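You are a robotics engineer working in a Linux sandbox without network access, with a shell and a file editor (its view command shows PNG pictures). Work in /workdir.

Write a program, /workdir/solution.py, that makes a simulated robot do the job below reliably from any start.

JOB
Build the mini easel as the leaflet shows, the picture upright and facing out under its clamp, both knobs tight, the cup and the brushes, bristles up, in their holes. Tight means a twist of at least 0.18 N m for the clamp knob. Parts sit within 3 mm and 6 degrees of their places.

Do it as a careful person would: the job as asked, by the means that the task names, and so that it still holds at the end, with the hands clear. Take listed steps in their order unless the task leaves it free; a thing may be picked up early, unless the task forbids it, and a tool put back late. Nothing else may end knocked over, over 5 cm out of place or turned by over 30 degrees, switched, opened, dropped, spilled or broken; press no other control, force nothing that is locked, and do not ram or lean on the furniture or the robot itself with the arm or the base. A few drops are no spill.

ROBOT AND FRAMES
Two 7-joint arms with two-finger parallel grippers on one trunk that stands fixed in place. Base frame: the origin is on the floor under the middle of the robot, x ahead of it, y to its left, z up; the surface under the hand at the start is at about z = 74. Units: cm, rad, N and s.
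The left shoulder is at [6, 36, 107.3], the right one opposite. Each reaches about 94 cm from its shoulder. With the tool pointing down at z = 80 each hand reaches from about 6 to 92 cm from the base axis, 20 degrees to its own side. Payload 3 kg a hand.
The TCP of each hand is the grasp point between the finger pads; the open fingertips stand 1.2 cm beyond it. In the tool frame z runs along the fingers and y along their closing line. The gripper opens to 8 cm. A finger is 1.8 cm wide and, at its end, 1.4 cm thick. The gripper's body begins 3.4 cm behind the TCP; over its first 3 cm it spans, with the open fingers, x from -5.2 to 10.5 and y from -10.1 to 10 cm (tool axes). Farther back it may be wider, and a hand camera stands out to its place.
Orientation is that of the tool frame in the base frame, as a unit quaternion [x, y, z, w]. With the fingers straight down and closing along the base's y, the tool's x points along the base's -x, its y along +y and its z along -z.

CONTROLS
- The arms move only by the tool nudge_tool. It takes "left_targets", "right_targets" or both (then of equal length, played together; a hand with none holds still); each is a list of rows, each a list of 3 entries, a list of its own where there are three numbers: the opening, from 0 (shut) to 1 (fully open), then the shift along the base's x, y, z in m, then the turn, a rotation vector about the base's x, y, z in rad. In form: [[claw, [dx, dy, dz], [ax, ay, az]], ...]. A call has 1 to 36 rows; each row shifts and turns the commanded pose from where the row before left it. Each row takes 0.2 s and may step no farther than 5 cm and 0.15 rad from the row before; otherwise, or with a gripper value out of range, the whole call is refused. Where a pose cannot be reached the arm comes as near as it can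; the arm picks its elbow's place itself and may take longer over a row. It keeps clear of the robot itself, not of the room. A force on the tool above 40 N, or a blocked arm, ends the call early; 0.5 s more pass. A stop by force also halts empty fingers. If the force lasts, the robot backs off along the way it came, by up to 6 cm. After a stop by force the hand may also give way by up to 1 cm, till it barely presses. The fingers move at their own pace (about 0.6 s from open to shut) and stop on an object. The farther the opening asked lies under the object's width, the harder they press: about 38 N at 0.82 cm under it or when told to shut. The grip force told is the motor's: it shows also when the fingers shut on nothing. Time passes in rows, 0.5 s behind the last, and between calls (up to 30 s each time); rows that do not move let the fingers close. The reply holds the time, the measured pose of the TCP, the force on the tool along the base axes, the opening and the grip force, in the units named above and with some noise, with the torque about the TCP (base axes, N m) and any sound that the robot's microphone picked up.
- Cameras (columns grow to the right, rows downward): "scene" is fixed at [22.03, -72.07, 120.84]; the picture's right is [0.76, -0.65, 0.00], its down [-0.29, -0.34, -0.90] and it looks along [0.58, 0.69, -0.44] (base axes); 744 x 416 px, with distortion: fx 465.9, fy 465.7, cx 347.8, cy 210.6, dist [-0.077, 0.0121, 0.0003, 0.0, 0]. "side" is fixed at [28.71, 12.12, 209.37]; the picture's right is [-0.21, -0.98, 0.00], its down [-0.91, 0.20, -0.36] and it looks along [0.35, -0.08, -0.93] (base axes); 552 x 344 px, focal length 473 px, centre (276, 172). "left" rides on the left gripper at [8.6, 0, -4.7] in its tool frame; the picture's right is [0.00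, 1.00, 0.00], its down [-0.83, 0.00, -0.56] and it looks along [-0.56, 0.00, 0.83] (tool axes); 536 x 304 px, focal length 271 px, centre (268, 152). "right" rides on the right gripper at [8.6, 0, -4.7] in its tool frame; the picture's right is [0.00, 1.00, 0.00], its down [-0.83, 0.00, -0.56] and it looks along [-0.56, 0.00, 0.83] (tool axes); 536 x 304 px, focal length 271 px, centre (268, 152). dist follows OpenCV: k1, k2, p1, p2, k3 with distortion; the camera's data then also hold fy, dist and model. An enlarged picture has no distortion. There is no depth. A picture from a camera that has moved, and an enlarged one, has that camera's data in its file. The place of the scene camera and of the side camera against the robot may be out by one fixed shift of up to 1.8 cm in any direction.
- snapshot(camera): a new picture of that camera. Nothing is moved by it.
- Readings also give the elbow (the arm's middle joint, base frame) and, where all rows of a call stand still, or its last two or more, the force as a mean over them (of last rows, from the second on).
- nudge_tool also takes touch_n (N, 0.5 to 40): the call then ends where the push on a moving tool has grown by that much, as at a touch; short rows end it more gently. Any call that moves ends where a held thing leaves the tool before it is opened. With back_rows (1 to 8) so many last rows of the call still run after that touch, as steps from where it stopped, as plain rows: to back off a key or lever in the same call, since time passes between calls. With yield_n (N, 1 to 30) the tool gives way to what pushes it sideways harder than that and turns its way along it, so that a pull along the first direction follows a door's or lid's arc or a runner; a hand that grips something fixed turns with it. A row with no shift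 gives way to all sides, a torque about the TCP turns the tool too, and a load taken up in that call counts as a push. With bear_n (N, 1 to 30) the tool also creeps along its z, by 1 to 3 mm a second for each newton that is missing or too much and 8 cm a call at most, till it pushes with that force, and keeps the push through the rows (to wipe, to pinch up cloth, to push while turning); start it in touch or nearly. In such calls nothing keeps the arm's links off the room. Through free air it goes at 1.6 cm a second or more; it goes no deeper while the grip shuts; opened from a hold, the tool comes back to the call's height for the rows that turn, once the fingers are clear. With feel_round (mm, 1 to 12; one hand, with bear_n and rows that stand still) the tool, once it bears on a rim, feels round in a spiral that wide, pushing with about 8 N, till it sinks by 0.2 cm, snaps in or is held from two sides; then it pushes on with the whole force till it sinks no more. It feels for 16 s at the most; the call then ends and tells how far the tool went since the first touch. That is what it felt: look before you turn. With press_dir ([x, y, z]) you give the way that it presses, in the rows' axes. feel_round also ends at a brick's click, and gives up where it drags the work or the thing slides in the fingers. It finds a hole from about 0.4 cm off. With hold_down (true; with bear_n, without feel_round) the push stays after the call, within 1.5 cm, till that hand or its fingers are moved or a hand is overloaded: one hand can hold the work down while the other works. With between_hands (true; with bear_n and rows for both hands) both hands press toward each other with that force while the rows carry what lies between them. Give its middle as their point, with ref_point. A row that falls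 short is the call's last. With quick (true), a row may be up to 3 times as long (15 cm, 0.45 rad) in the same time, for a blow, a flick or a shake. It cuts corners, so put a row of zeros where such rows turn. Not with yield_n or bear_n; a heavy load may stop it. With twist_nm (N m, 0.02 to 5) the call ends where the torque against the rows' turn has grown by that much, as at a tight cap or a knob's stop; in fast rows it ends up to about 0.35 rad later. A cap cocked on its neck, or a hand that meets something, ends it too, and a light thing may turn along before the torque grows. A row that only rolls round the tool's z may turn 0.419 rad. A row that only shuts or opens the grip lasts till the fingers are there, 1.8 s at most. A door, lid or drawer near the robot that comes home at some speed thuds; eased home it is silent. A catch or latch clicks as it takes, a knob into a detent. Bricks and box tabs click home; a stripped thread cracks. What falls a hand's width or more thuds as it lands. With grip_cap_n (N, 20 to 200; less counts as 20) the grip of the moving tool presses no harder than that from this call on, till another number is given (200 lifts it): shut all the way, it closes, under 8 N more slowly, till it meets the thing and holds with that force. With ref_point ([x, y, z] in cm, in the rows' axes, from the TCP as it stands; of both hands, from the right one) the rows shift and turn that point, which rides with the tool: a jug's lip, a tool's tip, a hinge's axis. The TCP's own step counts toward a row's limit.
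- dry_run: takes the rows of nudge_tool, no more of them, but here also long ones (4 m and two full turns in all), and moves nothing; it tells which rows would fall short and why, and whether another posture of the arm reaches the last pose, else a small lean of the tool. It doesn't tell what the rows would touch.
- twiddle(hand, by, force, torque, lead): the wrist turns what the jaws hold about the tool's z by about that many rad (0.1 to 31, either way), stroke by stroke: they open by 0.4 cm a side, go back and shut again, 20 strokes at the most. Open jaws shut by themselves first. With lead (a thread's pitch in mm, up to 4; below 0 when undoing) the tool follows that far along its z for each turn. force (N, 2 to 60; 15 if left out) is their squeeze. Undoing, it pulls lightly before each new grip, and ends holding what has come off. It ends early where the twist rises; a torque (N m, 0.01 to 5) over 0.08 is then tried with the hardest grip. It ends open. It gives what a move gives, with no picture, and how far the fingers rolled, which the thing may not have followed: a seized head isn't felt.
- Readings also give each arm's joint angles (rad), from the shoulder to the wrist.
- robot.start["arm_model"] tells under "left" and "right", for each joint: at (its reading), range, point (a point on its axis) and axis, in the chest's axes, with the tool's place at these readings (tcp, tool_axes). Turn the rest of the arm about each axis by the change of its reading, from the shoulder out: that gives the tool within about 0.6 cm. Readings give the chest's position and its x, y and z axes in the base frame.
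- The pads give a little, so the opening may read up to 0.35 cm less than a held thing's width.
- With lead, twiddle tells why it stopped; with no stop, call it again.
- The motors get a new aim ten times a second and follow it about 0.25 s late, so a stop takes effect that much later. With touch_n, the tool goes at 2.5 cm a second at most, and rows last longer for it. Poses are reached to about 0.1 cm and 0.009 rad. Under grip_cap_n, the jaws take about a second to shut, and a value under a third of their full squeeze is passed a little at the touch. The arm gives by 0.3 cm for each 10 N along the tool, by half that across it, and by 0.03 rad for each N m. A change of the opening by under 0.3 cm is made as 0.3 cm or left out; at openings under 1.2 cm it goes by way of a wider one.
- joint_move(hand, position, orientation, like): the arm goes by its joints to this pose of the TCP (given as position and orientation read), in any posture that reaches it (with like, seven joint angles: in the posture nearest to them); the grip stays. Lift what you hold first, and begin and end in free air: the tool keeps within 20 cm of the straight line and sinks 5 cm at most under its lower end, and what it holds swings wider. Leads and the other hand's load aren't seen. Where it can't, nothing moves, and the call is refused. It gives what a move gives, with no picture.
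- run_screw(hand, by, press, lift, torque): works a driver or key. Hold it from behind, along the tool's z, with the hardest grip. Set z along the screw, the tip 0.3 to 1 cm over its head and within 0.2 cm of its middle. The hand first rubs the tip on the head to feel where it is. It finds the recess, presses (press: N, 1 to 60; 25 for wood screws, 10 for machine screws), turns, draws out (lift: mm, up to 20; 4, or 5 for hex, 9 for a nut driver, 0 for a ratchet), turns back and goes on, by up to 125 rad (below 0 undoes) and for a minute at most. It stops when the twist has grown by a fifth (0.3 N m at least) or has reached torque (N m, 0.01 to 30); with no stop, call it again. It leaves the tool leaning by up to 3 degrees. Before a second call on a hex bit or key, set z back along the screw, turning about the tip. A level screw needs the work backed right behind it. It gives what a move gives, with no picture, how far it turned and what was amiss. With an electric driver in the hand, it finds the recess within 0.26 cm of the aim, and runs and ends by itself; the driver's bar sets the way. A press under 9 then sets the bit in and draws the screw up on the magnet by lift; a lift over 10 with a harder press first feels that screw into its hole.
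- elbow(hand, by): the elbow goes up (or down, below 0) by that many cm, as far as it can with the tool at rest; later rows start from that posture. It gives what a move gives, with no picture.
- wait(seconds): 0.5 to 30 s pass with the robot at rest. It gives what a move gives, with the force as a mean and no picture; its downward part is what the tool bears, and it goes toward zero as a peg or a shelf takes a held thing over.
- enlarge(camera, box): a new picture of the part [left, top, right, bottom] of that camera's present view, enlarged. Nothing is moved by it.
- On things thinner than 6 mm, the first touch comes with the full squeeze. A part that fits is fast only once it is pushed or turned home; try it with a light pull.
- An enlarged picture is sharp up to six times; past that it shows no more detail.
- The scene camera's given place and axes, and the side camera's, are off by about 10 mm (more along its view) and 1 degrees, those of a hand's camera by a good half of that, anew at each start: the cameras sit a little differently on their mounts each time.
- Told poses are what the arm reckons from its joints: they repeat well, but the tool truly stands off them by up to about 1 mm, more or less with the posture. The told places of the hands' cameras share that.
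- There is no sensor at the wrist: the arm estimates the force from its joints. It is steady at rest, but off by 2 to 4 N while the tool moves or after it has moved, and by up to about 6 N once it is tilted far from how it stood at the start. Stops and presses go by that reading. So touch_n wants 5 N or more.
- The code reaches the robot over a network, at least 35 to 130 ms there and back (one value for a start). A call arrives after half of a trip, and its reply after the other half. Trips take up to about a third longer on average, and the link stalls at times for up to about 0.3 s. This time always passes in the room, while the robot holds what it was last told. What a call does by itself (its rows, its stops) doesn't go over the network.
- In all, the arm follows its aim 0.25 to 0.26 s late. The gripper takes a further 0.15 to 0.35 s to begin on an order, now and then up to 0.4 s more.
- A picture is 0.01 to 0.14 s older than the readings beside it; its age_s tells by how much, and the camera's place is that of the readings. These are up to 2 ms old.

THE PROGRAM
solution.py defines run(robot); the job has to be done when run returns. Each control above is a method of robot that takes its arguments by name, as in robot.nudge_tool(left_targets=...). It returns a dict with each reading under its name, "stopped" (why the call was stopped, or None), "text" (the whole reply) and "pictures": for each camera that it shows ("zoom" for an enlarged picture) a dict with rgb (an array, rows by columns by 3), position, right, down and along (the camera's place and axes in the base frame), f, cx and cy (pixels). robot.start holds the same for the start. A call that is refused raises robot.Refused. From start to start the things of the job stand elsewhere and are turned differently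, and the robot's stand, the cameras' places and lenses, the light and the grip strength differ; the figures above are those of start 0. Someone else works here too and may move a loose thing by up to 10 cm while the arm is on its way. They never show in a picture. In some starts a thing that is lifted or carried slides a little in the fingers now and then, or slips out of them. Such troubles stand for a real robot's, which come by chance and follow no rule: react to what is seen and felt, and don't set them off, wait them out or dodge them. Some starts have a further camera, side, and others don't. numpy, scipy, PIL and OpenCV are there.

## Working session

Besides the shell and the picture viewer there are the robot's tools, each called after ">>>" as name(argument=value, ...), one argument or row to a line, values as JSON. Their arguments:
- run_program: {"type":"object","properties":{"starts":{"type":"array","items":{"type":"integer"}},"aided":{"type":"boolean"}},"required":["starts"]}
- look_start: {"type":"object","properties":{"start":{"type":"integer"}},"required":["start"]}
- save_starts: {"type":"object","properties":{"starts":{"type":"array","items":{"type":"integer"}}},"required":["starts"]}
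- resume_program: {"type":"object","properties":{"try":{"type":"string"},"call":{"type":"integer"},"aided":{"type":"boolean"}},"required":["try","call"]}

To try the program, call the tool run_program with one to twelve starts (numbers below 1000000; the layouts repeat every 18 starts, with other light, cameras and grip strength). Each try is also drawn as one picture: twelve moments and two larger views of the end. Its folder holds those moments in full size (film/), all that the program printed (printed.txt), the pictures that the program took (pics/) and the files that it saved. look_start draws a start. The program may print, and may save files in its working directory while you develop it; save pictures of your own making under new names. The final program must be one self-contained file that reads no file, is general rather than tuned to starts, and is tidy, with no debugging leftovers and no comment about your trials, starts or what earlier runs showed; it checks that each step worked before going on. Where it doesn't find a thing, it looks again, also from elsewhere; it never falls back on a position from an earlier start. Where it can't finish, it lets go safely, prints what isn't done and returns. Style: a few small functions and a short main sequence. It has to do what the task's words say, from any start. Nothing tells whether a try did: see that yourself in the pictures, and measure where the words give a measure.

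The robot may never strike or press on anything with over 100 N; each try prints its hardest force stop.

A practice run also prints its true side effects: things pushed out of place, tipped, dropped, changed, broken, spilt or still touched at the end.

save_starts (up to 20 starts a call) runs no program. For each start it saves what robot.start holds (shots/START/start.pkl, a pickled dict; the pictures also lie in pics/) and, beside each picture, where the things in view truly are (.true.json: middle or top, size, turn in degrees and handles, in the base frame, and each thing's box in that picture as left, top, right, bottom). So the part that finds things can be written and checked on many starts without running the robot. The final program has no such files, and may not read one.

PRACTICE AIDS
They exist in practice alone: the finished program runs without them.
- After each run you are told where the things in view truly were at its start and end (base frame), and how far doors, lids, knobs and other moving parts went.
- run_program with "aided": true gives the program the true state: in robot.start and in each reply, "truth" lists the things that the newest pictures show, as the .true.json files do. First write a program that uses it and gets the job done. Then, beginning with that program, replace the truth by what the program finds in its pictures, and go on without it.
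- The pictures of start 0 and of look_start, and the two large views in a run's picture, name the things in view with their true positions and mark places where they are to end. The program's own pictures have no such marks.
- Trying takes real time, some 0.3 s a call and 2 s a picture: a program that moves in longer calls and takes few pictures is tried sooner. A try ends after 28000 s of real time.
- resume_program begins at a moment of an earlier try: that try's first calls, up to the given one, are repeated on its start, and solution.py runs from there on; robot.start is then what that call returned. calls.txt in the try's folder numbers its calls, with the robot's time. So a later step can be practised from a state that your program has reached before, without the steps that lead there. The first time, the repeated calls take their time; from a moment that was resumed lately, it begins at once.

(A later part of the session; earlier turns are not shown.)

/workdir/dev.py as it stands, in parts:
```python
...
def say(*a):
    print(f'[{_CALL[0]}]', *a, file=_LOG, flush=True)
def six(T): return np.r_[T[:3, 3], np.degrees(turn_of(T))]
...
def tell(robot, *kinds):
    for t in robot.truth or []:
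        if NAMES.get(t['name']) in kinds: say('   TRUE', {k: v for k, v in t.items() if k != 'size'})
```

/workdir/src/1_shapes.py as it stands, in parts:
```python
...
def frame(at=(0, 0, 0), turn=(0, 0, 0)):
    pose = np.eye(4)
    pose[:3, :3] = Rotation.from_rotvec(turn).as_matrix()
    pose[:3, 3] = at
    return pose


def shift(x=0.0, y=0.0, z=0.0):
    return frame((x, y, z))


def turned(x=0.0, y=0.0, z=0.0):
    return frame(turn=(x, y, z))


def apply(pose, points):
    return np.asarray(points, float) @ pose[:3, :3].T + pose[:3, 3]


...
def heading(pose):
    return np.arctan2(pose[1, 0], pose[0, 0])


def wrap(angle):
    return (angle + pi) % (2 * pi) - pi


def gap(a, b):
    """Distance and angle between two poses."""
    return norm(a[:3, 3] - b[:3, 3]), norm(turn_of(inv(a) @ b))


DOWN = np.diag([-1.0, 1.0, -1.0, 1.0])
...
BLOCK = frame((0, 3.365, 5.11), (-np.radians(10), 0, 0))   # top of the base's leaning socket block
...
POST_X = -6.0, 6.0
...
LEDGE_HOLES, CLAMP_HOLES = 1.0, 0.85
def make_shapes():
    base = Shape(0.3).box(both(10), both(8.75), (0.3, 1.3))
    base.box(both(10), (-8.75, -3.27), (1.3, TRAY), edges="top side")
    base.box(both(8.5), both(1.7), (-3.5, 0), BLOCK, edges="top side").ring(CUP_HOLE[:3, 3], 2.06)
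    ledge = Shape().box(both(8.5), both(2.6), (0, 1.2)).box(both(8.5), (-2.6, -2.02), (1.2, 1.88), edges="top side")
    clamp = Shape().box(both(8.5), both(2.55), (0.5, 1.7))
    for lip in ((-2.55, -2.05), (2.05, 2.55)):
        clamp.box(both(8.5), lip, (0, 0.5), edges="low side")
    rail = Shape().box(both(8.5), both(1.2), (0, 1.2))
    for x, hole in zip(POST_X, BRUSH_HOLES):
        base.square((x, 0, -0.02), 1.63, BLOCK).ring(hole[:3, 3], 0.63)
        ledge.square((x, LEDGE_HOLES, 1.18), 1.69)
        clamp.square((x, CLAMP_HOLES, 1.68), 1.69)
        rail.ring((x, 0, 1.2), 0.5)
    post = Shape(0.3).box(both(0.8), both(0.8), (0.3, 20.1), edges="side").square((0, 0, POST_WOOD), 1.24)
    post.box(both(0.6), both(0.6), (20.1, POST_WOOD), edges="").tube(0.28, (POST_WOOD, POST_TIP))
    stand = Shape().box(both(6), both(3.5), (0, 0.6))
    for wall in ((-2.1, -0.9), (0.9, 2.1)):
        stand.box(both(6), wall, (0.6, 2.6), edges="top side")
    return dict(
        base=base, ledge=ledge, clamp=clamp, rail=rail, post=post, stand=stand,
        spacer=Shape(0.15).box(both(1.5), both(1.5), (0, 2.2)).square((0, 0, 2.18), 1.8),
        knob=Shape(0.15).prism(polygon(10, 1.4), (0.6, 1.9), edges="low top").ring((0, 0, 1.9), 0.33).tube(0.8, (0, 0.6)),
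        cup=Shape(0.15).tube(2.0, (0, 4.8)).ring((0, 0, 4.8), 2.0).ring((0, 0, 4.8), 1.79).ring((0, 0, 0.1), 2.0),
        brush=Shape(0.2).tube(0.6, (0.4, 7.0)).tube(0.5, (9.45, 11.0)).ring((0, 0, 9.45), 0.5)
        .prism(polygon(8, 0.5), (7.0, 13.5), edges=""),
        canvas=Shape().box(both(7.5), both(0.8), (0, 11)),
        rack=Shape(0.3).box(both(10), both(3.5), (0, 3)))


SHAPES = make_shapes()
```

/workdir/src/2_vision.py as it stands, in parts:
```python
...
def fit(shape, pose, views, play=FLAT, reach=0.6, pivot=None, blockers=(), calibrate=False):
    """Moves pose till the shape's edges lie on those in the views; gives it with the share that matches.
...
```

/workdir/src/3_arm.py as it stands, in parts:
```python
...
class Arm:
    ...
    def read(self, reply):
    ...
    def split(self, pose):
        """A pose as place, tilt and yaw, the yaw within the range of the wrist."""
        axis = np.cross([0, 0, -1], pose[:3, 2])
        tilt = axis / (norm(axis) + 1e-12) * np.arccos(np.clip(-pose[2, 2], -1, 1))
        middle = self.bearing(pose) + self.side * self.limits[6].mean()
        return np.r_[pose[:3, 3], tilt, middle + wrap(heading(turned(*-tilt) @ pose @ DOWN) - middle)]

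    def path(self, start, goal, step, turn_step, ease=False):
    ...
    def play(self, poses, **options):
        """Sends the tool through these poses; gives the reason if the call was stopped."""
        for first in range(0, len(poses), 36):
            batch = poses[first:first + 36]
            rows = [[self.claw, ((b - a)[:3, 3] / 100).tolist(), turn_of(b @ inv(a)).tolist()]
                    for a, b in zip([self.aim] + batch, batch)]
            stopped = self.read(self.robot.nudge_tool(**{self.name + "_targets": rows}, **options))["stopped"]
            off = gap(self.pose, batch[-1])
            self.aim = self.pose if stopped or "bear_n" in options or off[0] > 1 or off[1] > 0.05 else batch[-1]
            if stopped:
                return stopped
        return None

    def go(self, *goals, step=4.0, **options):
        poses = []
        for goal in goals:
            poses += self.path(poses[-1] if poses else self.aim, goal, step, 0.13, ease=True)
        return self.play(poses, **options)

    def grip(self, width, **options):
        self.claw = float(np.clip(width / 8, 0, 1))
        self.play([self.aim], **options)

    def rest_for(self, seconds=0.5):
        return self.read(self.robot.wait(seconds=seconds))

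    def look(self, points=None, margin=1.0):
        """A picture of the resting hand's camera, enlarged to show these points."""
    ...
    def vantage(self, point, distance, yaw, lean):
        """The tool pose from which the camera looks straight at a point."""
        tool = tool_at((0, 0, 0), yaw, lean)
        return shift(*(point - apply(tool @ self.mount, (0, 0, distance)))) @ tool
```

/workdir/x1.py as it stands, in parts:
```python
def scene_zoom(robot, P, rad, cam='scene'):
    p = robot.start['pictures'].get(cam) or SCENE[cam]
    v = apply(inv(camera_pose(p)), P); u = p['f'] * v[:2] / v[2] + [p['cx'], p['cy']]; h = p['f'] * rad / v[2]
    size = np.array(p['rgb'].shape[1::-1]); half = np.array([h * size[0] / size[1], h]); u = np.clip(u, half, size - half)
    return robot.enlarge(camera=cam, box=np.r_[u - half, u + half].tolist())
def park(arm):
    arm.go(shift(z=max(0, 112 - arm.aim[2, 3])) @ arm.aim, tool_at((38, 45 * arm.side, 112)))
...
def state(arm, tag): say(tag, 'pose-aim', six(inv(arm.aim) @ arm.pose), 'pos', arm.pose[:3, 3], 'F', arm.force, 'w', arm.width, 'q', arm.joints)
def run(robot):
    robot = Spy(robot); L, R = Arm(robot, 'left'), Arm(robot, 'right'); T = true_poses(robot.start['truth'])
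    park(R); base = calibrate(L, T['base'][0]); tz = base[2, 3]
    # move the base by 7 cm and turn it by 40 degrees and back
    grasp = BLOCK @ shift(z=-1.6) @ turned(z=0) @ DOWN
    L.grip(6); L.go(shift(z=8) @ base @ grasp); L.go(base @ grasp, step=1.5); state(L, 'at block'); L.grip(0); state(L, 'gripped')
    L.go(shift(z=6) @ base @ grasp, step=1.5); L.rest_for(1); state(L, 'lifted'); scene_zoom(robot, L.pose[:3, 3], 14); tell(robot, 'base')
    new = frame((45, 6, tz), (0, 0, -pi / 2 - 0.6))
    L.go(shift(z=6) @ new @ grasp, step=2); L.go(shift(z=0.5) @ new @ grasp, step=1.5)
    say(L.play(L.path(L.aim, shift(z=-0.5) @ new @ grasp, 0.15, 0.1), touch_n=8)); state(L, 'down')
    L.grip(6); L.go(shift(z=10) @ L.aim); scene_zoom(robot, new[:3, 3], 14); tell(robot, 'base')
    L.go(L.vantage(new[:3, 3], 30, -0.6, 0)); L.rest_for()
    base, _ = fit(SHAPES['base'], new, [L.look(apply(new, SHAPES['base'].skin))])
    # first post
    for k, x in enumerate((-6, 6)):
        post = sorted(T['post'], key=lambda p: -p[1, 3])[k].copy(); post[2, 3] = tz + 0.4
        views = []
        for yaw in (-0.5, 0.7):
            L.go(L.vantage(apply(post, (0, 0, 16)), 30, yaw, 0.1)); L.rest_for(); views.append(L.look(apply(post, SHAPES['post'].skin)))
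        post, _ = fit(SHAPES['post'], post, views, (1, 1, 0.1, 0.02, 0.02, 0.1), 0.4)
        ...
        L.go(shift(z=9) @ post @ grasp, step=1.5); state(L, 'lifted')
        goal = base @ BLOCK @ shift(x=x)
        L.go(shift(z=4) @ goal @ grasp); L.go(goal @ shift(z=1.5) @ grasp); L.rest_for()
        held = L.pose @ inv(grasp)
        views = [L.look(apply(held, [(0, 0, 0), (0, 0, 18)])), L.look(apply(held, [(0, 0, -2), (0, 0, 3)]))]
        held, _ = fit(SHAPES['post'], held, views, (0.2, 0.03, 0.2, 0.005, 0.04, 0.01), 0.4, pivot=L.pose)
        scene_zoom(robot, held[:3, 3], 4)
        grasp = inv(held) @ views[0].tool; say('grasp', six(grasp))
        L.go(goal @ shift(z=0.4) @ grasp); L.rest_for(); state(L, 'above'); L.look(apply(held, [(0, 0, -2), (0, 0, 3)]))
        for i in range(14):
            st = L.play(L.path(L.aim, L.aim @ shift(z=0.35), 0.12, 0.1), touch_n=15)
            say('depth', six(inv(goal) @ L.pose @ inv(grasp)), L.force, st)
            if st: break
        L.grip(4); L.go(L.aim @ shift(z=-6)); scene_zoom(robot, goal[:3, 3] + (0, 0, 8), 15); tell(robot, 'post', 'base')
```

View /workdir/view/a.png

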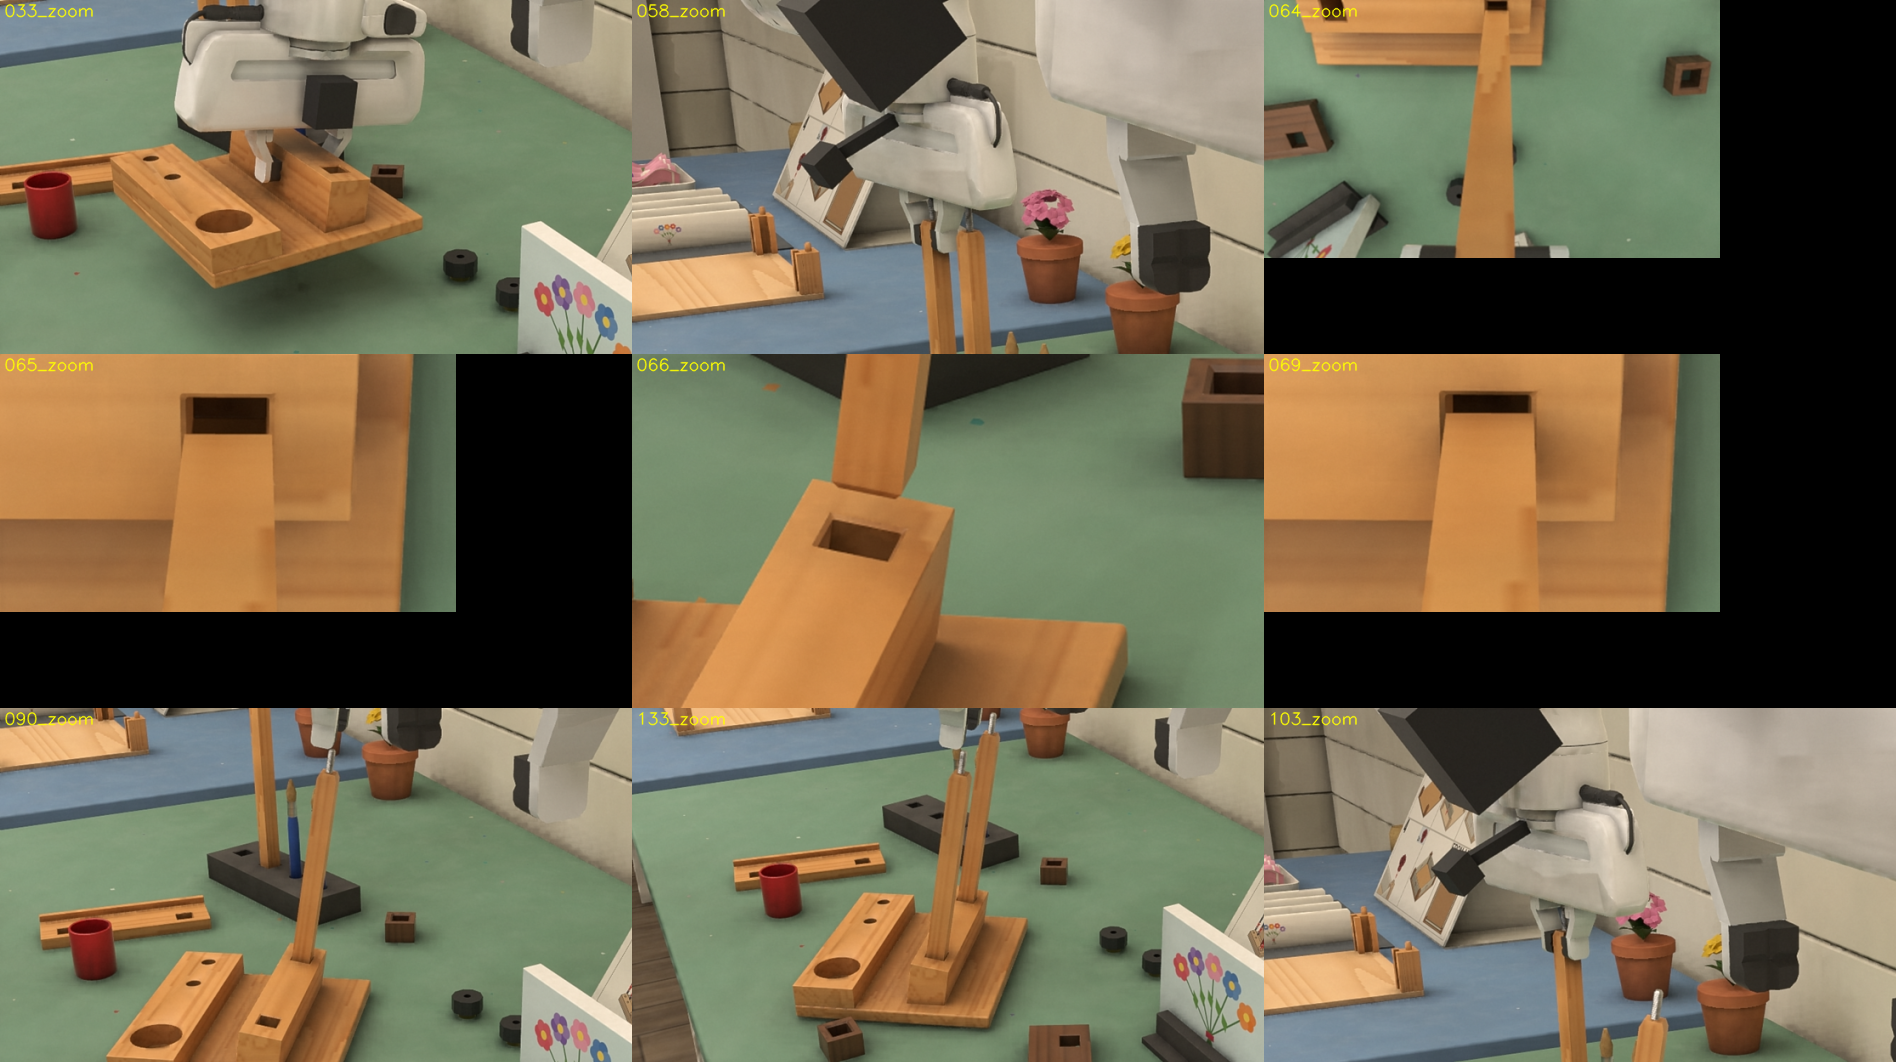

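```bash
cd /workdir
python3 - <<'EOF'
s=open('/workdir/src/1_shapes.py').read()
s=s.replace('(0.3, 20.1), edges="side")','(0.2, 20.1), edges="low side")')
open('/workdir/src/1_shapes.py','w').write(s)
s=open('/workdir/src/3_arm.py').read()
s=s.replace('''            self.aim = self.pose if stopped or "bear_n" in options or off[0] > 1 or off[1] > 0.05 else batch[-1]
''','''            self.aim = self.pose if stopped or off[0] > 0.2 or off[1] > 0.015 else batch[-1]
''')
s=s.replace('''    def grip(self''','''    def settle(self, goal):
        """Brings the tool to rest on a pose more closely than one move does."""
        self.go(goal, step=1.5)
        for _ in range(4):
            self.rest_for()
            if gap(self.pose, goal)[0] < 0.05 and gap(self.pose, goal)[1] < 0.005:
                return
            self.aim = self.pose
            self.play([goal @ shift(z=-0.3), goal @ shift(z=-0.15), goal])
        self.rest_for()

    def grip(self''')
open('/workdir/src/3_arm.py','w').write(s)
s=open('/workdir/x1.py').read()
s=s.replace("new = frame((45, 6, tz), (0, 0, -pi / 2 - 0.6))","new = frame((49, 7, tz), (0, 0, -pi / 2))").replace("30, -0.6, 0)","30, 0, 0)")
s=s[:s.index("        L.go(goal @ shift(z=0.4) @ grasp)")]+'''        L.settle(goal @ shift(z=0.4) @ grasp); state(L, 'above')
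        st = L.play(L.path(L.aim, L.aim @ shift(z=4.6), 0.25, 0.1), touch_n=8)
        say('depth', six(inv(goal) @ L.pose @ inv(grasp)), L.force, st)
        L.grip(4); L.go(L.aim @ shift(z=-6))
    seat = base @ BLOCK
    def posts(arm, seat, yaws=(-0.7, 0.5)):
        views = []
        for yaw in yaws:
            arm.go(arm.vantage(apply(seat, (0, 0, 13)), 28, yaw * arm.side, -0.1)); arm.rest_for(); views.append(arm.look(apply(seat, list(product((-7, 7), (0,), (0, 19.5))))))
        for x in POST_X:
            p, _ = fit(SHAPES['post'], seat @ shift(x, 0, -3.6), views, (0.05, 0.05, 0.2, 0.03, 0.03, 0.03), 0.5)
            say('post', six(inv(seat) @ p), 'tip', apply(inv(seat) @ p, (0, 0, 22.7))); yield p
    P = list(posts(L, seat))
    def pick(arm, kind, pose, grasp, opening, lift=5):
        arm.grip(opening); arm.go(shift(z=max(0, 105 - arm.aim[2, 3])) @ arm.aim, shift(z=105 - (pose @ grasp)[2, 3]) @ pose @ grasp, shift(z=12) @ pose @ grasp); arm.rest_for()
        pose, _ = fit(SHAPES[kind], pose, [arm.look(apply(pose, SHAPES[kind].skin))], reach=0.3)
        arm.go(shift(z=3) @ pose @ grasp); arm.settle(pose @ grasp); state(arm, 'at ' + kind); arm.grip(0); state(arm, 'gripped')
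        arm.go(shift(z=lift) @ arm.aim, step=1.5)
    def inhand(arm, kind, grasp):
        arm.rest_for(); held = arm.pose @ inv(grasp)
        v = arm.look(apply(held, SHAPES[kind].skin), 0.5)
        held, _ = fit(SHAPES[kind], v.tool @ inv(grasp), [v], (0.2, 0.03, 0.2, 0.005, 0.04, 0.01), 0.3, pivot=v.tool)
        return inv(held) @ v.tool
    def put(arm, kind, grasp, goal, above, below, opening, high=110):
        arm.go(shift(z=high - arm.aim[2, 3]) @ arm.aim, shift(z=high - (goal @ shift(z=above + 1.5) @ grasp)[2, 3]) @ goal @ shift(z=above + 1.5) @ grasp, goal @ shift(z=above + 1.5) @ grasp)
        grasp = inhand(arm, kind, grasp); arm.settle(goal @ shift(z=above) @ grasp); state(arm, 'above'); scene_zoom(robot, (goal @ shift(z=above))[:3, 3], 7)
        st = arm.play(arm.path(arm.aim, goal @ shift(z=below) @ grasp, 0.25, 0.1), touch_n=8)
        say('depth', six(inv(goal) @ arm.pose @ inv(grasp)), arm.force, st); scene_zoom(robot, (goal @ shift(z=below))[:3, 3], 7)
        if opening: arm.grip(opening); arm.go(goal @ shift(z=6) @ inv(goal) @ arm.aim); scene_zoom(robot, apply(seat, (0, 0, 9)), 15); tell(robot, kind)
        return grasp
    def near(pose, n, yaw):
        return min((pose @ turned(z=2 * pi * k / n) for k in range(n)), key=lambda p: abs(wrap(heading(p) - yaw)))
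    def level(pose): pose = pose.copy(); pose[2, 3] = tz; return pose
    for k in (0, 1):
        g = shift(z=1.4) @ DOWN
        pick(L, 'spacer', near(level(T['spacer'][k]), 4, -0.5), g, 5)
        put(L, 'spacer', g, near(P[k] @ shift(z=20.7), 4, 0), 2.3, -2.2, 4)
    P = list(posts(L, seat))
    mid = seat.copy(); mid[:3, 3] = np.mean([apply(p, (0, 0, 20.7)) for p in P], 0)
    g = shift(z=1.35) @ DOWN
    say(L.split(level(T['ledge'][0]) @ g), L.split(mid @ g))
    pick(L, 'ledge', level(T['ledge'][0]), g, 7.5)
    put(L, 'ledge', g, mid @ shift(y=-LEDGE_HOLES), 2.3, -2.2, 6.5)
    L.go(L.vantage(apply(seat, (0, 0, 8)), 32, 0, 0.2)); L.rest_for(); L.look(apply(seat, list(product((-8, 8), (0,), (0, 19.5)))))
    park(L)
    pickle.dump(dict(L=L.mount, base=base, start=robot.start), open('state.pkl', 'wb'))
'''
open('/workdir/x1.py','w').write(s)
EOF
cat src/1_shapes.py src/2_vision.py src/3_arm.py dev.py x1.py > solution.py
```

```text
(no output)
```

>>> run_program(
  starts=[2],
  aided=true,
)

```text
start 2: the program ran to its end; ended at 298 s after 200 calls; force stops 4, the hardest at 51 N; side effects: none; picture: runs/009_start2/film.png
truly, at the start (base frame, cm): easel base middle [49.5, 8.2, 76.7], turned -85.0 degrees; easel post middle [57.6, 44.0, 85.7], turned -76.0 degrees; spacer block middle [34.4, -4.3, 75.1], turned -88.0 degrees; stubby brush middle [60.2, 33.8, 81.1], turned -76.0 degrees; easel post middle [59.0, 38.7, 85.7], turned -76.0 degrees; spacer block middle [66.0, 19.6, 75.1], turned -120.0 degrees; stubby brush middle [61.2, 29.4, 81.1], turned -76.0 degrees; canvas ledge middle [41.4, 34.8, 74.9], turned 171.0 degrees; posy canvas middle [61.0, -20.9, 80.1], turned -89.0 degrees; canvas clamp middle [47.6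, -19.2, 74.8], turned -116.0 degrees; top rail middle [32.4, -20.9, 74.6], turned 128.0 degrees; dipping cup middle [36.2, 25.8, 76.4], turned 90.0 degrees; clamp knob middle [63.6, 1.3, 74.9], turned -50.0 degrees; clamp knob middle [64.9, -5.0, 74.9], turned 171.0 degrees; parts holder middle [59.4, 36.7, 75.5], turned -76.0 degrees; canvas holder middle [61.0, -20.9, 75.3], turned -89.0 degrees
truly, at the end (base frame, cm): easel base middle [50.0, 4.0, 76.7], turned -102.0 degrees; easel post middle [56.0, 9.0, 86.8], turned -102.0 degrees; spacer block middle [41.0, -9.1, 75.1], turned -87.0 degrees; stubby brush middle [60.3, 33.7, 81.1], turned -76.0 degrees; easel post middle [66.6, -2.3, 74.8], turned -53.0 degrees; spacer block middle [72.1, 23.6, 75.1], turned -147.0 degrees; stubby brush middle [61.4, 29.3, 81.1], turned -76.0 degrees; canvas ledge middle [50.8, 10.8, 78.0], turned -104.0 degrees; posy canvas middle [61.0, -20.9, 80.1], turned -89.0 degrees; canvas clamp middle [47.6, -19.2, 74.8], turned -116.0 degrees; top rail middle [32.4, -20.9, 74.6], turned 128.0 degrees; dipping cup middle [36.2, 25.8, 76.4], turned 90.0 degrees; clamp knob middle [63.9, 1.1, 74.9], turned -53.0 degrees; clamp knob middle [65.1, -8.1, 74.9], turned 119.0 degrees; parts holder middle [59.6, 36.6, 75.5], turned -76.0 degrees
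```

```bash
cd /workdir; R=runs/009_start2; tail -n +14 $R/log.txt | cut -c1-200
```

```text
[45] at post pose-aim [-0.02 -0.07 -0.02 -0.02  0.22  0.06] pos [57.68 43.95 94.24] F [ 0.1 -0.4  1.5] w 4.0 q [-0.21  0.11  0.06  2.29 -0.01  0.75  0.1 ]
[46] gripped pose-aim [ 0.   -0.07 -0.02 -0.02  0.22  0.17] pos [57.66 43.94 94.24] F [ 0.1 -0.5  1.6] w 1.54 q [-0.21  0.11  0.06  2.29 -0.01  0.75  0.1 ]
[48] lifted pose-aim [ 0.03 -0.09 -0.02 -0.02  0.22  0.17] pos [ 57.63  43.92 103.24] F [-0.5 -0.3 -0.8] w 1.54 q [-0.21 -0.03  0.05  2.21  0.    0.97  0.09]
[53]   fit#5 post share 0.91 moved [-0.08  0.08  0.04  0.4   0.18 -0.06] at [52.71 13.   80.6 ]
[54] grasp [   0.01    0.06   19.76  127.29 -127.09    0.66]
[62] above pose-aim [-0.02  0.02 -0.02 -0.21  0.05 -0.03] pos [56.01 13.06 98.93] F [ 2.1 -0.3  1. ] w 1.54 q [0.1  0.2  0.32 2.02 0.02 1.11 0.42]
[63]    > nudge_tool {'touch_n': 8} stopped in row 19 (left hand): the force on the tool changed by as much as was asked; the commanded pose now lies on the row's line, as far along as the tool got ["
[63] depth [ 0.    0.13 -3.47  0.17 -0.02  0.01] [ 1.5 -0.1  1.8] stopped in row 19 (left hand): the force on the tool changed by as much as was asked; the commanded pose now lies on the row's line, a
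[71]   fit#6 post share 0.16 moved [ 0.22 -0.01  0.   -0.24 -0.24 -0.56] at [59.04 38.48 74.36]
[74] at post pose-aim [ 0. -0.  0.  0.  0.  0.] pos [59.48 38.39 96.14] F [ 0.1 -2.3 40.1] w 4.08 q [-0.25  0.1   0.2   2.25  0.    0.77  0.18]
[75]    > nudge_tool {} stopped in row 1 (left hand): the force on the tool passed its limit at 45 N (the readings are from after the stop); the commanded pose is now the measured one ['stops so far: 
[75] gripped pose-aim [ 0.  0. -0.  0.  0.  0.] pos [59.58 38.52 96.41] F [0.2 0.2 6.8] w 0.51 q [-0.25  0.1   0.2   2.25 -0.01  0.78  0.18]
[77]    > nudge_tool {} None ['stops so far: 1, the hardest at 45 N']
[77] lifted pose-aim [-0.02 -0.07  0.11  0.3   0.06 -0.11] pos [ 59.14  38.52 103.05] F [ 0.9 -0.5 -0.1] w 0.49 q [-0.25  0.    0.2   2.18  0.01  0.97  0.18]
[78]    > nudge_tool {} None ['stops so far: 1, the hardest at 45 N']
[79]    > nudge_tool {} None ['stops so far: 1, the hardest at 45 N']
[80]    > wait {'seconds': 0.5} None ['stops so far: 1, the hardest at 45 N']
[82]   fit#7 post share 0.36 moved [ 0.16 -0.47  0.01 -1.24 -0.4   0.11] at [52.56  0.49 81.44]
[83] grasp [  -0.02    0.04   19.8  -126.84  126.93    1.85]
[84]    > nudge_tool {} stopped in row 2 (left hand): the force on the tool passed its limit at 50 N (the readings are from after the stop); the commanded pose is now the measured one ['stops so far: 
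[85]    > wait {'seconds': 0.5} None ['stops so far: 2, the hardest at 50 N']
[86]    > nudge_tool {} None ['stops so far: 2, the hardest at 50 N']
[87]    > wait {'seconds': 0.5} None ['stops so far: 2, the hardest at 50 N']
[88]    > nudge_tool {} stopped in row 2 (left hand): the force on the tool passed its limit at 46 N (the readings are from after the stop); the commanded pose is now the measured one ['stops so far: 
[89]    > wait {'seconds': 0.5} None ['stops so far: 3, the hardest at 50 N']
[90]    > nudge_tool {} None ['stops so far: 3, the hardest at 50 N']
[91]    > wait {'seconds': 0.5} None ['stops so far: 3, the hardest at 50 N']
[92]    > nudge_tool {} stopped in row 2 (left hand): the force on the tool passed its limit at 51 N (the readings are from after the stop); the commanded pose is now the measured one ['stops so far: 
[93]    > wait {'seconds': 0.5} None ['stops so far: 4, the hardest at 51 N']
[93] above pose-aim [-0.02  0.02  0.01  0.12  0.11 -0.11] pos [ 56.48   0.83 100.87] F [ 0.8 -2.6  1.8] w 0.49 q [ 0.18  0.35  0.45  1.78 -0.07  1.15  0.65]
[94]    > nudge_tool {'touch_n': 8} stopped in row 3 (left hand): the force on the tool changed by as much as was asked; the commanded pose now lies on the row's line, as far along as the tool got ['s
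[94] depth [ 0.54  0.52  2.36  0.98 -0.78 -0.  ] [ 1.8 -2.5  2. ] stopped in row 3 (left hand): the force on the tool changed by as much as was asked; the commanded pose now lies on the row's line, as
[95]    > nudge_tool {} None ['stops so far: 4, the hardest at 51 N']
[96]    > nudge_tool {} None ['stops so far: 4, the hardest at 51 N']
[97]    > nudge_tool {} None ['stops so far: 4, the hardest at 51 N']
[98]    > wait {'seconds': 0.5} None ['stops so far: 4, the hardest at 51 N']
[100]    > nudge_tool {} None ['stops so far: 4, the hardest at 51 N']
[101]    > wait {'seconds': 0.5} None ['stops so far: 4, the hardest at 51 N']
[102]   fit#8 post share 0.10 moved [-0.    0.   -0.   -0.18  0.75 -0.11] at [51.8  13.04 75.52]
[102] post [-6.    0.   -3.6  -0.18  0.75 -0.11] tip [-5.7   0.07 19.1 ]
[102]   fit#9 post share 0.09 moved [0.   0.   0.02 0.06 0.54 0.  ] at [51.83  1.04 75.54]
[102] post [ 6.    0.   -3.58  0.06  0.54  0.  ] tip [ 6.22 -0.02 19.12]
[103]    > nudge_tool {} None ['stops so far: 4, the hardest at 51 N']
[104]    > nudge_tool {} None ['stops so far: 4, the hardest at 51 N']
[105]    > wait {'seconds': 0.5} None ['stops so far: 4, the hardest at 51 N']
[106]   fit#10 spacer share 0.81 moved [ 0.01 -0.01 -0.    0.   -0.    0.33] at [34.41 -4.31 73.96]
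[107]    > nudge_tool {} None ['stops so far: 4, the hardest at 51 N']
[108]    > nudge_tool {} None ['stops so far: 4, the hardest at 51 N']
[109]    > wait {'seconds': 0.5} None ['stops so far: 4, the hardest at 51 N']
[110]    > nudge_tool {} None ['stops so far: 4, the hardest at 51 N']
[111]    > wait {'seconds': 0.5} None ['stops so far: 4, the hardest at 51 N']
[112]    > nudge_tool {} None ['stops so far: 4, the hardest at 51 N']
[113]    > wait {'seconds': 0.5} None ['stops so far: 4, the hardest at 51 N']
[114]    > nudge_tool {} None ['stops so far: 4, the hardest at 51 N']
[115]    > wait {'seconds': 0.5} None ['stops so far: 4, the hardest at 51 N']
[116]    > nudge_tool {} None ['stops so far: 4, the hardest at 51 N']
[117]    > wait {'seconds': 0.5} None ['stops so far: 4, the hardest at 51 N']
[117] at spacer pose-aim [ 0.02  0.04 -0.06 -0.11 -0.12  0.27] pos [34.38 -4.27 75.42] F [ 3.  -1.   0.5] w 5.0 q [ 0.51  0.55  0.36  2.34 -0.6   0.34  1.43]
[118]    > nudge_tool {} None ['stops so far: 4, the hardest at 51 N']
[118] gripped pose-aim [ 0.03  0.03 -0.02 -0.11 -0.12  0.27] pos [34.38 -4.28 75.38] F [ 2.9 -0.6  0.7] w 0.0 q [ 0.51  0.55  0.35  2.34 -0.6   0.33  1.43]
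[119]    > nudge_tool {} None ['stops so far: 4, the hardest at 51 N']
[120]    > nudge_tool {} None ['stops so far: 4, the hardest at 51 N']
[121]    > wait {'seconds': 0.5} None ['stops so far: 4, the hardest at 51 N']
[122]   fit#11 spacer share 0.14 moved [ 0.03  0.    0.09 -0.    0.38 -0.01] at [56.13 12.77 99.76]
[123]    > nudge_tool {} None ['stops so far: 4, the hardest at 51 N']
[124]    > wait {'seconds': 0.5} None ['stops so far: 4, the hardest at 51 N']
[124] above pose-aim [-0.03  0.02 -0.02  0.26  0.07  0.08] pos [56.09 12.75 99.47] F [ 2.4 -0.6  1.1] w 0.0 q [ 0.04  0.2   0.39  2.01 -0.01  1.11  0.44]
[126]    > nudge_tool {'touch_n': 8} None ['stops so far: 4, the hardest at 51 N']
[126] depth [ 0.13 -0.03 -2.25 -0.26  0.07 -0.09] [ 0.7 -0.5  0.8] None
[128]    > nudge_tool {} None ['stops so far: 4, the hardest at 51 N']
[129]    > nudge_tool {} None ['stops so far: 4, the hardest at 51 N']
[130]    TRUE {'name': 'spacer block', 'centre': [41.0, -9.1, 75.1], 'yaw': -87.0, 'tilt': 0, 'foot_top_z': [74.0, 76.2]}
[130]    TRUE {'name': 'spacer block', 'centre': [66.0, 19.6, 75.1], 'yaw': -120.0, 'tilt': 0, 'foot_top_z': [74.0, 76.2]}
[131]    > nudge_tool {} None ['stops so far: 4, the hardest at 51 N']
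[132]    > nudge_tool {} None ['stops so far: 4, the hardest at 51 N']
[133]    > wait {'seconds': 0.5} None ['stops so far: 4, the hardest at 51 N']
[134]   fit#12 spacer share 0.80 moved [-0.07  0.04 -0.    0.   -0.    0.19] at [65.96 19.67 73.96]
[135]    > nudge_tool {} None ['stops so far: 4, the hardest at 51 N']
[136]    > nudge_tool {} None ['stops so far: 4, the hardest at 51 N']
[137]    > wait {'seconds': 0.5} None ['stops so far: 4, the hardest at 51 N']
[138]    > nudge_tool {} None ['stops so far: 4, the hardest at 51 N']
[139]    > wait {'seconds': 0.5} None ['stops so far: 4, the hardest at 51 N']
[139] at spacer pose-aim [-0.01  0.01 -0.03  0.    0.   -0.15] pos [65.98 19.67 75.39] F [ 0.6 -0.2  0.9] w 5.0 q [ 0.02  0.75  0.24  1.89 -0.32  0.54 -0.04]
[140]    > nudge_tool {} None ['stops so far: 4, the hardest at 51 N']
[140] gripped pose-aim [-0.01  0.01 -0.03  0.    0.   -0.15] pos [65.98 19.67 75.39] F [ 0.6 -0.2  0.9] w 2.97 q [ 0.02  0.75  0.24  1.89 -0.32  0.54 -0.04]
[141]    > nudge_tool {} None ['stops so far: 4, the hardest at 51 N']
[142]    > nudge_tool {} None ['stops so far: 4, the hardest at 51 N']
[143]    > wait {'seconds': 0.5} None ['stops so far: 4, the hardest at 51 N']
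[144]   fit#13 spacer share 1.00 moved [ 0.06  0.01  0.07  0.01 -0.26 -0.12] at [56.15  0.78 99.73]
[145]    > nudge_tool {} None ['stops so far: 4, the hardest at 51 N']
[146]    > wait {'seconds': 0.5} None ['stops so far: 4, the hardest at 51 N']
[146] above pose-aim [-0.    0.02  0.03  0.2  -0.1  -0.13] pos [55.97  0.82 99.49] F [ 1.7 -0.9  1.1] w 2.97 q [ 0.18  0.38  0.46  1.78 -0.07  1.17  0.66]
[148]    > nudge_tool {'touch_n': 8} None ['stops so far: 4, the hardest at 51 N']
[148] depth [ 0.13 -0.07 -2.26 -0.19 -0.1   0.02] [ 1.1 -1.   0.1] None
[150]    > nudge_tool {} None ['heard: thud', 'stops so far: 4, the hardest at 51 N']
[151]    > nudge_tool {} None ['stops so far: 4, the hardest at 51 N']
[152]    TRUE {'name': 'spacer block', 'centre': [41.0, -9.1, 75.1], 'yaw': -87.0, 'tilt': 0, 'foot_top_z': [74.0, 76.2]}
[152]    TRUE {'name': 'spacer block', 'centre': [72.1, 23.6, 75.1], 'yaw': -147.0, 'tilt': 0, 'foot_top_z': [74.0, 76.2]}
[153]    > nudge_tool {} None ['stops so far: 4, the hardest at 51 N']
[154]    > wait {'seconds': 0.5} None ['stops so far: 4, the hardest at 51 N']
[156]    > nudge_tool {} None ['stops so far: 4, the hardest at 51 N']
[157]    > wait {'seconds': 0.5} None ['stops so far: 4, the hardest at 51 N']
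[158]   fit#14 post share 0.10 moved [-0.   -0.   -0.    0.15  0.58 -0.04] at [51.8  13.04 75.52]
[158] post [-6.   -0.   -3.6   0.15  0.58 -0.04] tip [-5.77 -0.06 19.1 ]
[158]   fit#15 post share 0.07 moved [ 0.    0.    0.02 -0.44  0.44 -0.03] at [51.83  1.04 75.54]
[158] post [ 6.    0.   -3.58 -0.44  0.44 -0.03] tip [ 6.17  0.18 19.11]
[158] [41.4  34.8  75.31  0.    0.    0.   -3.3 ] [55.69  6.87 97.23 -0.    0.17  0.   -1.57]
[159]    > nudge_tool {} None ['stops so far: 4, the hardest at 51 N']
[160]    > nudge_tool {} None ['stops so far: 4, the hardest at 51 N']
[161]    > nudge_tool {} None ['stops so far: 4, the hardest at 51 N']
[162]    > wait {'seconds': 0.5} None ['stops so far: 4, the hardest at 51 N']
[163]   fit#16 ledge share 0.99 moved [ 0.04  0.05  0.    0.   -0.   -0.11] at [41.35 34.76 73.96]
[164]    > nudge_tool {} None ['stops so far: 4, the hardest at 51 N']
[165]    > nudge_tool {} None ['stops so far: 4, the hardest at 51 N']
[166]    > wait {'seconds': 0.5} None ['stops so far: 4, the hardest at 51 N']
[167]    > nudge_tool {} None ['stops so far: 4, the hardest at 51 N']
[168]    > wait {'seconds': 0.5} None ['stops so far: 4, the hardest at 51 N']
[169]    > nudge_tool {} None ['stops so far: 4, the hardest at 51 N']
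[170]    > wait {'seconds': 0.5} None ['stops so far: 4, the hardest at 51 N']
[171]    > nudge_tool {} None ['stops so far: 4, the hardest at 51 N']
[172]    > wait {'seconds': 0.5} None ['stops so far: 4, the hardest at 51 N']
[173]    > nudge_tool {} None ['stops so far: 4, the hardest at 51 N']
[174]    > wait {'seconds': 0.5} None ['stops so far: 4, the hardest at 51 N']
[174] at ledge pose-aim [-0.07  0.02 -0.02  0.1  -0.24 -0.16] pos [41.28 34.75 75.33] F [2.  0.9 1. ] w 7.45 q [ 0.06  0.34 -0.01  2.8   0.06  0.01 -3.31]
[175]    > nudge_tool {} None ['stops so far: 4, the hardest at 51 N']
[175] gripped pose-aim [-0.06  0.02 -0.02  0.1  -0.24 -0.16] pos [41.29 34.75 75.33] F [1.9 0.1 1.6] w 5.16 q [ 0.06  0.34 -0.01  2.8   0.06  0.01 -3.31]
[176]    > nudge_tool {} None ['stops so far: 4, the hardest at 51 N']
[177]    > nudge_tool {} None ['stops so far: 4, the hardest at 51 N']
[178]    > nudge_tool {} None ['stops so far: 4, the hardest at 51 N']
[179]    > wait {'seconds': 0.5} None ['stops so far: 4, the hardest at 51 N']
[180]   fit#17 ledge share 0.80 moved [-0.08  0.01  0.01  0.01  0.34 -0.23] at [55.14  6.89 99.89]
[181]    > nudge_tool {} None ['stops so far: 4, the hardest at 51 N']
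[182]    > wait {'seconds': 0.5} None ['stops so far: 4, the hardest at 51 N']
[183]    > nudge_tool {} None ['stops so far: 4, the hardest at 51 N']
[184]    > wait {'seconds': 0.5} None ['stops so far: 4, the hardest at 51 N']
[185]    > nudge_tool {} None ['stops so far: 4, the hardest at 51 N']
[186]    > wait {'seconds': 0.5} None ['stops so far: 4, the hardest at 51 N']
[187]    > nudge_tool {} None ['stops so far: 4, the hardest at 51 N']
[188]    > wait {'seconds': 0.5} None ['stops so far: 4, the hardest at 51 N']
[189]    > nudge_tool {} None ['stops so far: 4, the hardest at 51 N']
[190]    > wait {'seconds': 0.5} None ['stops so far: 4, the hardest at 51 N']
[190] above pose-aim [ 0.01 -0.01  0.01 -0.36 -0.06  0.22] pos [55.08  6.8  99.66] F [ 2.2 -1.7  0.7] w 5.16 q [ 0.14  0.24  0.39  1.95  0.    1.11 -1.04]
[192]    > nudge_tool {'touch_n': 8} stopped in row 12 (left hand): the force on the tool changed by as much as was asked; the commanded pose now lies on the row's line, as far along as the tool got [
[192] depth [ 0.03 -0.01  0.48  0.44  0.02 -0.21] [0.3 0.1 0.6] stopped in row 12 (left hand): the force on the tool changed by as much as was asked; the commanded pose now lies on the row's line, as 
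[194]    > nudge_tool {} None ['stops so far: 4, the hardest at 51 N']
[195]    > nudge_tool {} None ['stops so far: 4, the hardest at 51 N']
[196]    TRUE {'name': 'canvas ledge', 'centre': [50.8, 10.8, 78.0], 'yaw': -104.0, 'tilt': 52, 'foot_top_z': [75.4, 80.7]}
[197]    > nudge_tool {} None ['stops so far: 4, the hardest at 51 N']
[198]    > wait {'seconds': 0.5} None ['stops so far: 4, the hardest at 51 N']
[200]    > nudge_tool {} None ['stops so far: 4, the hardest at 51 N']
```

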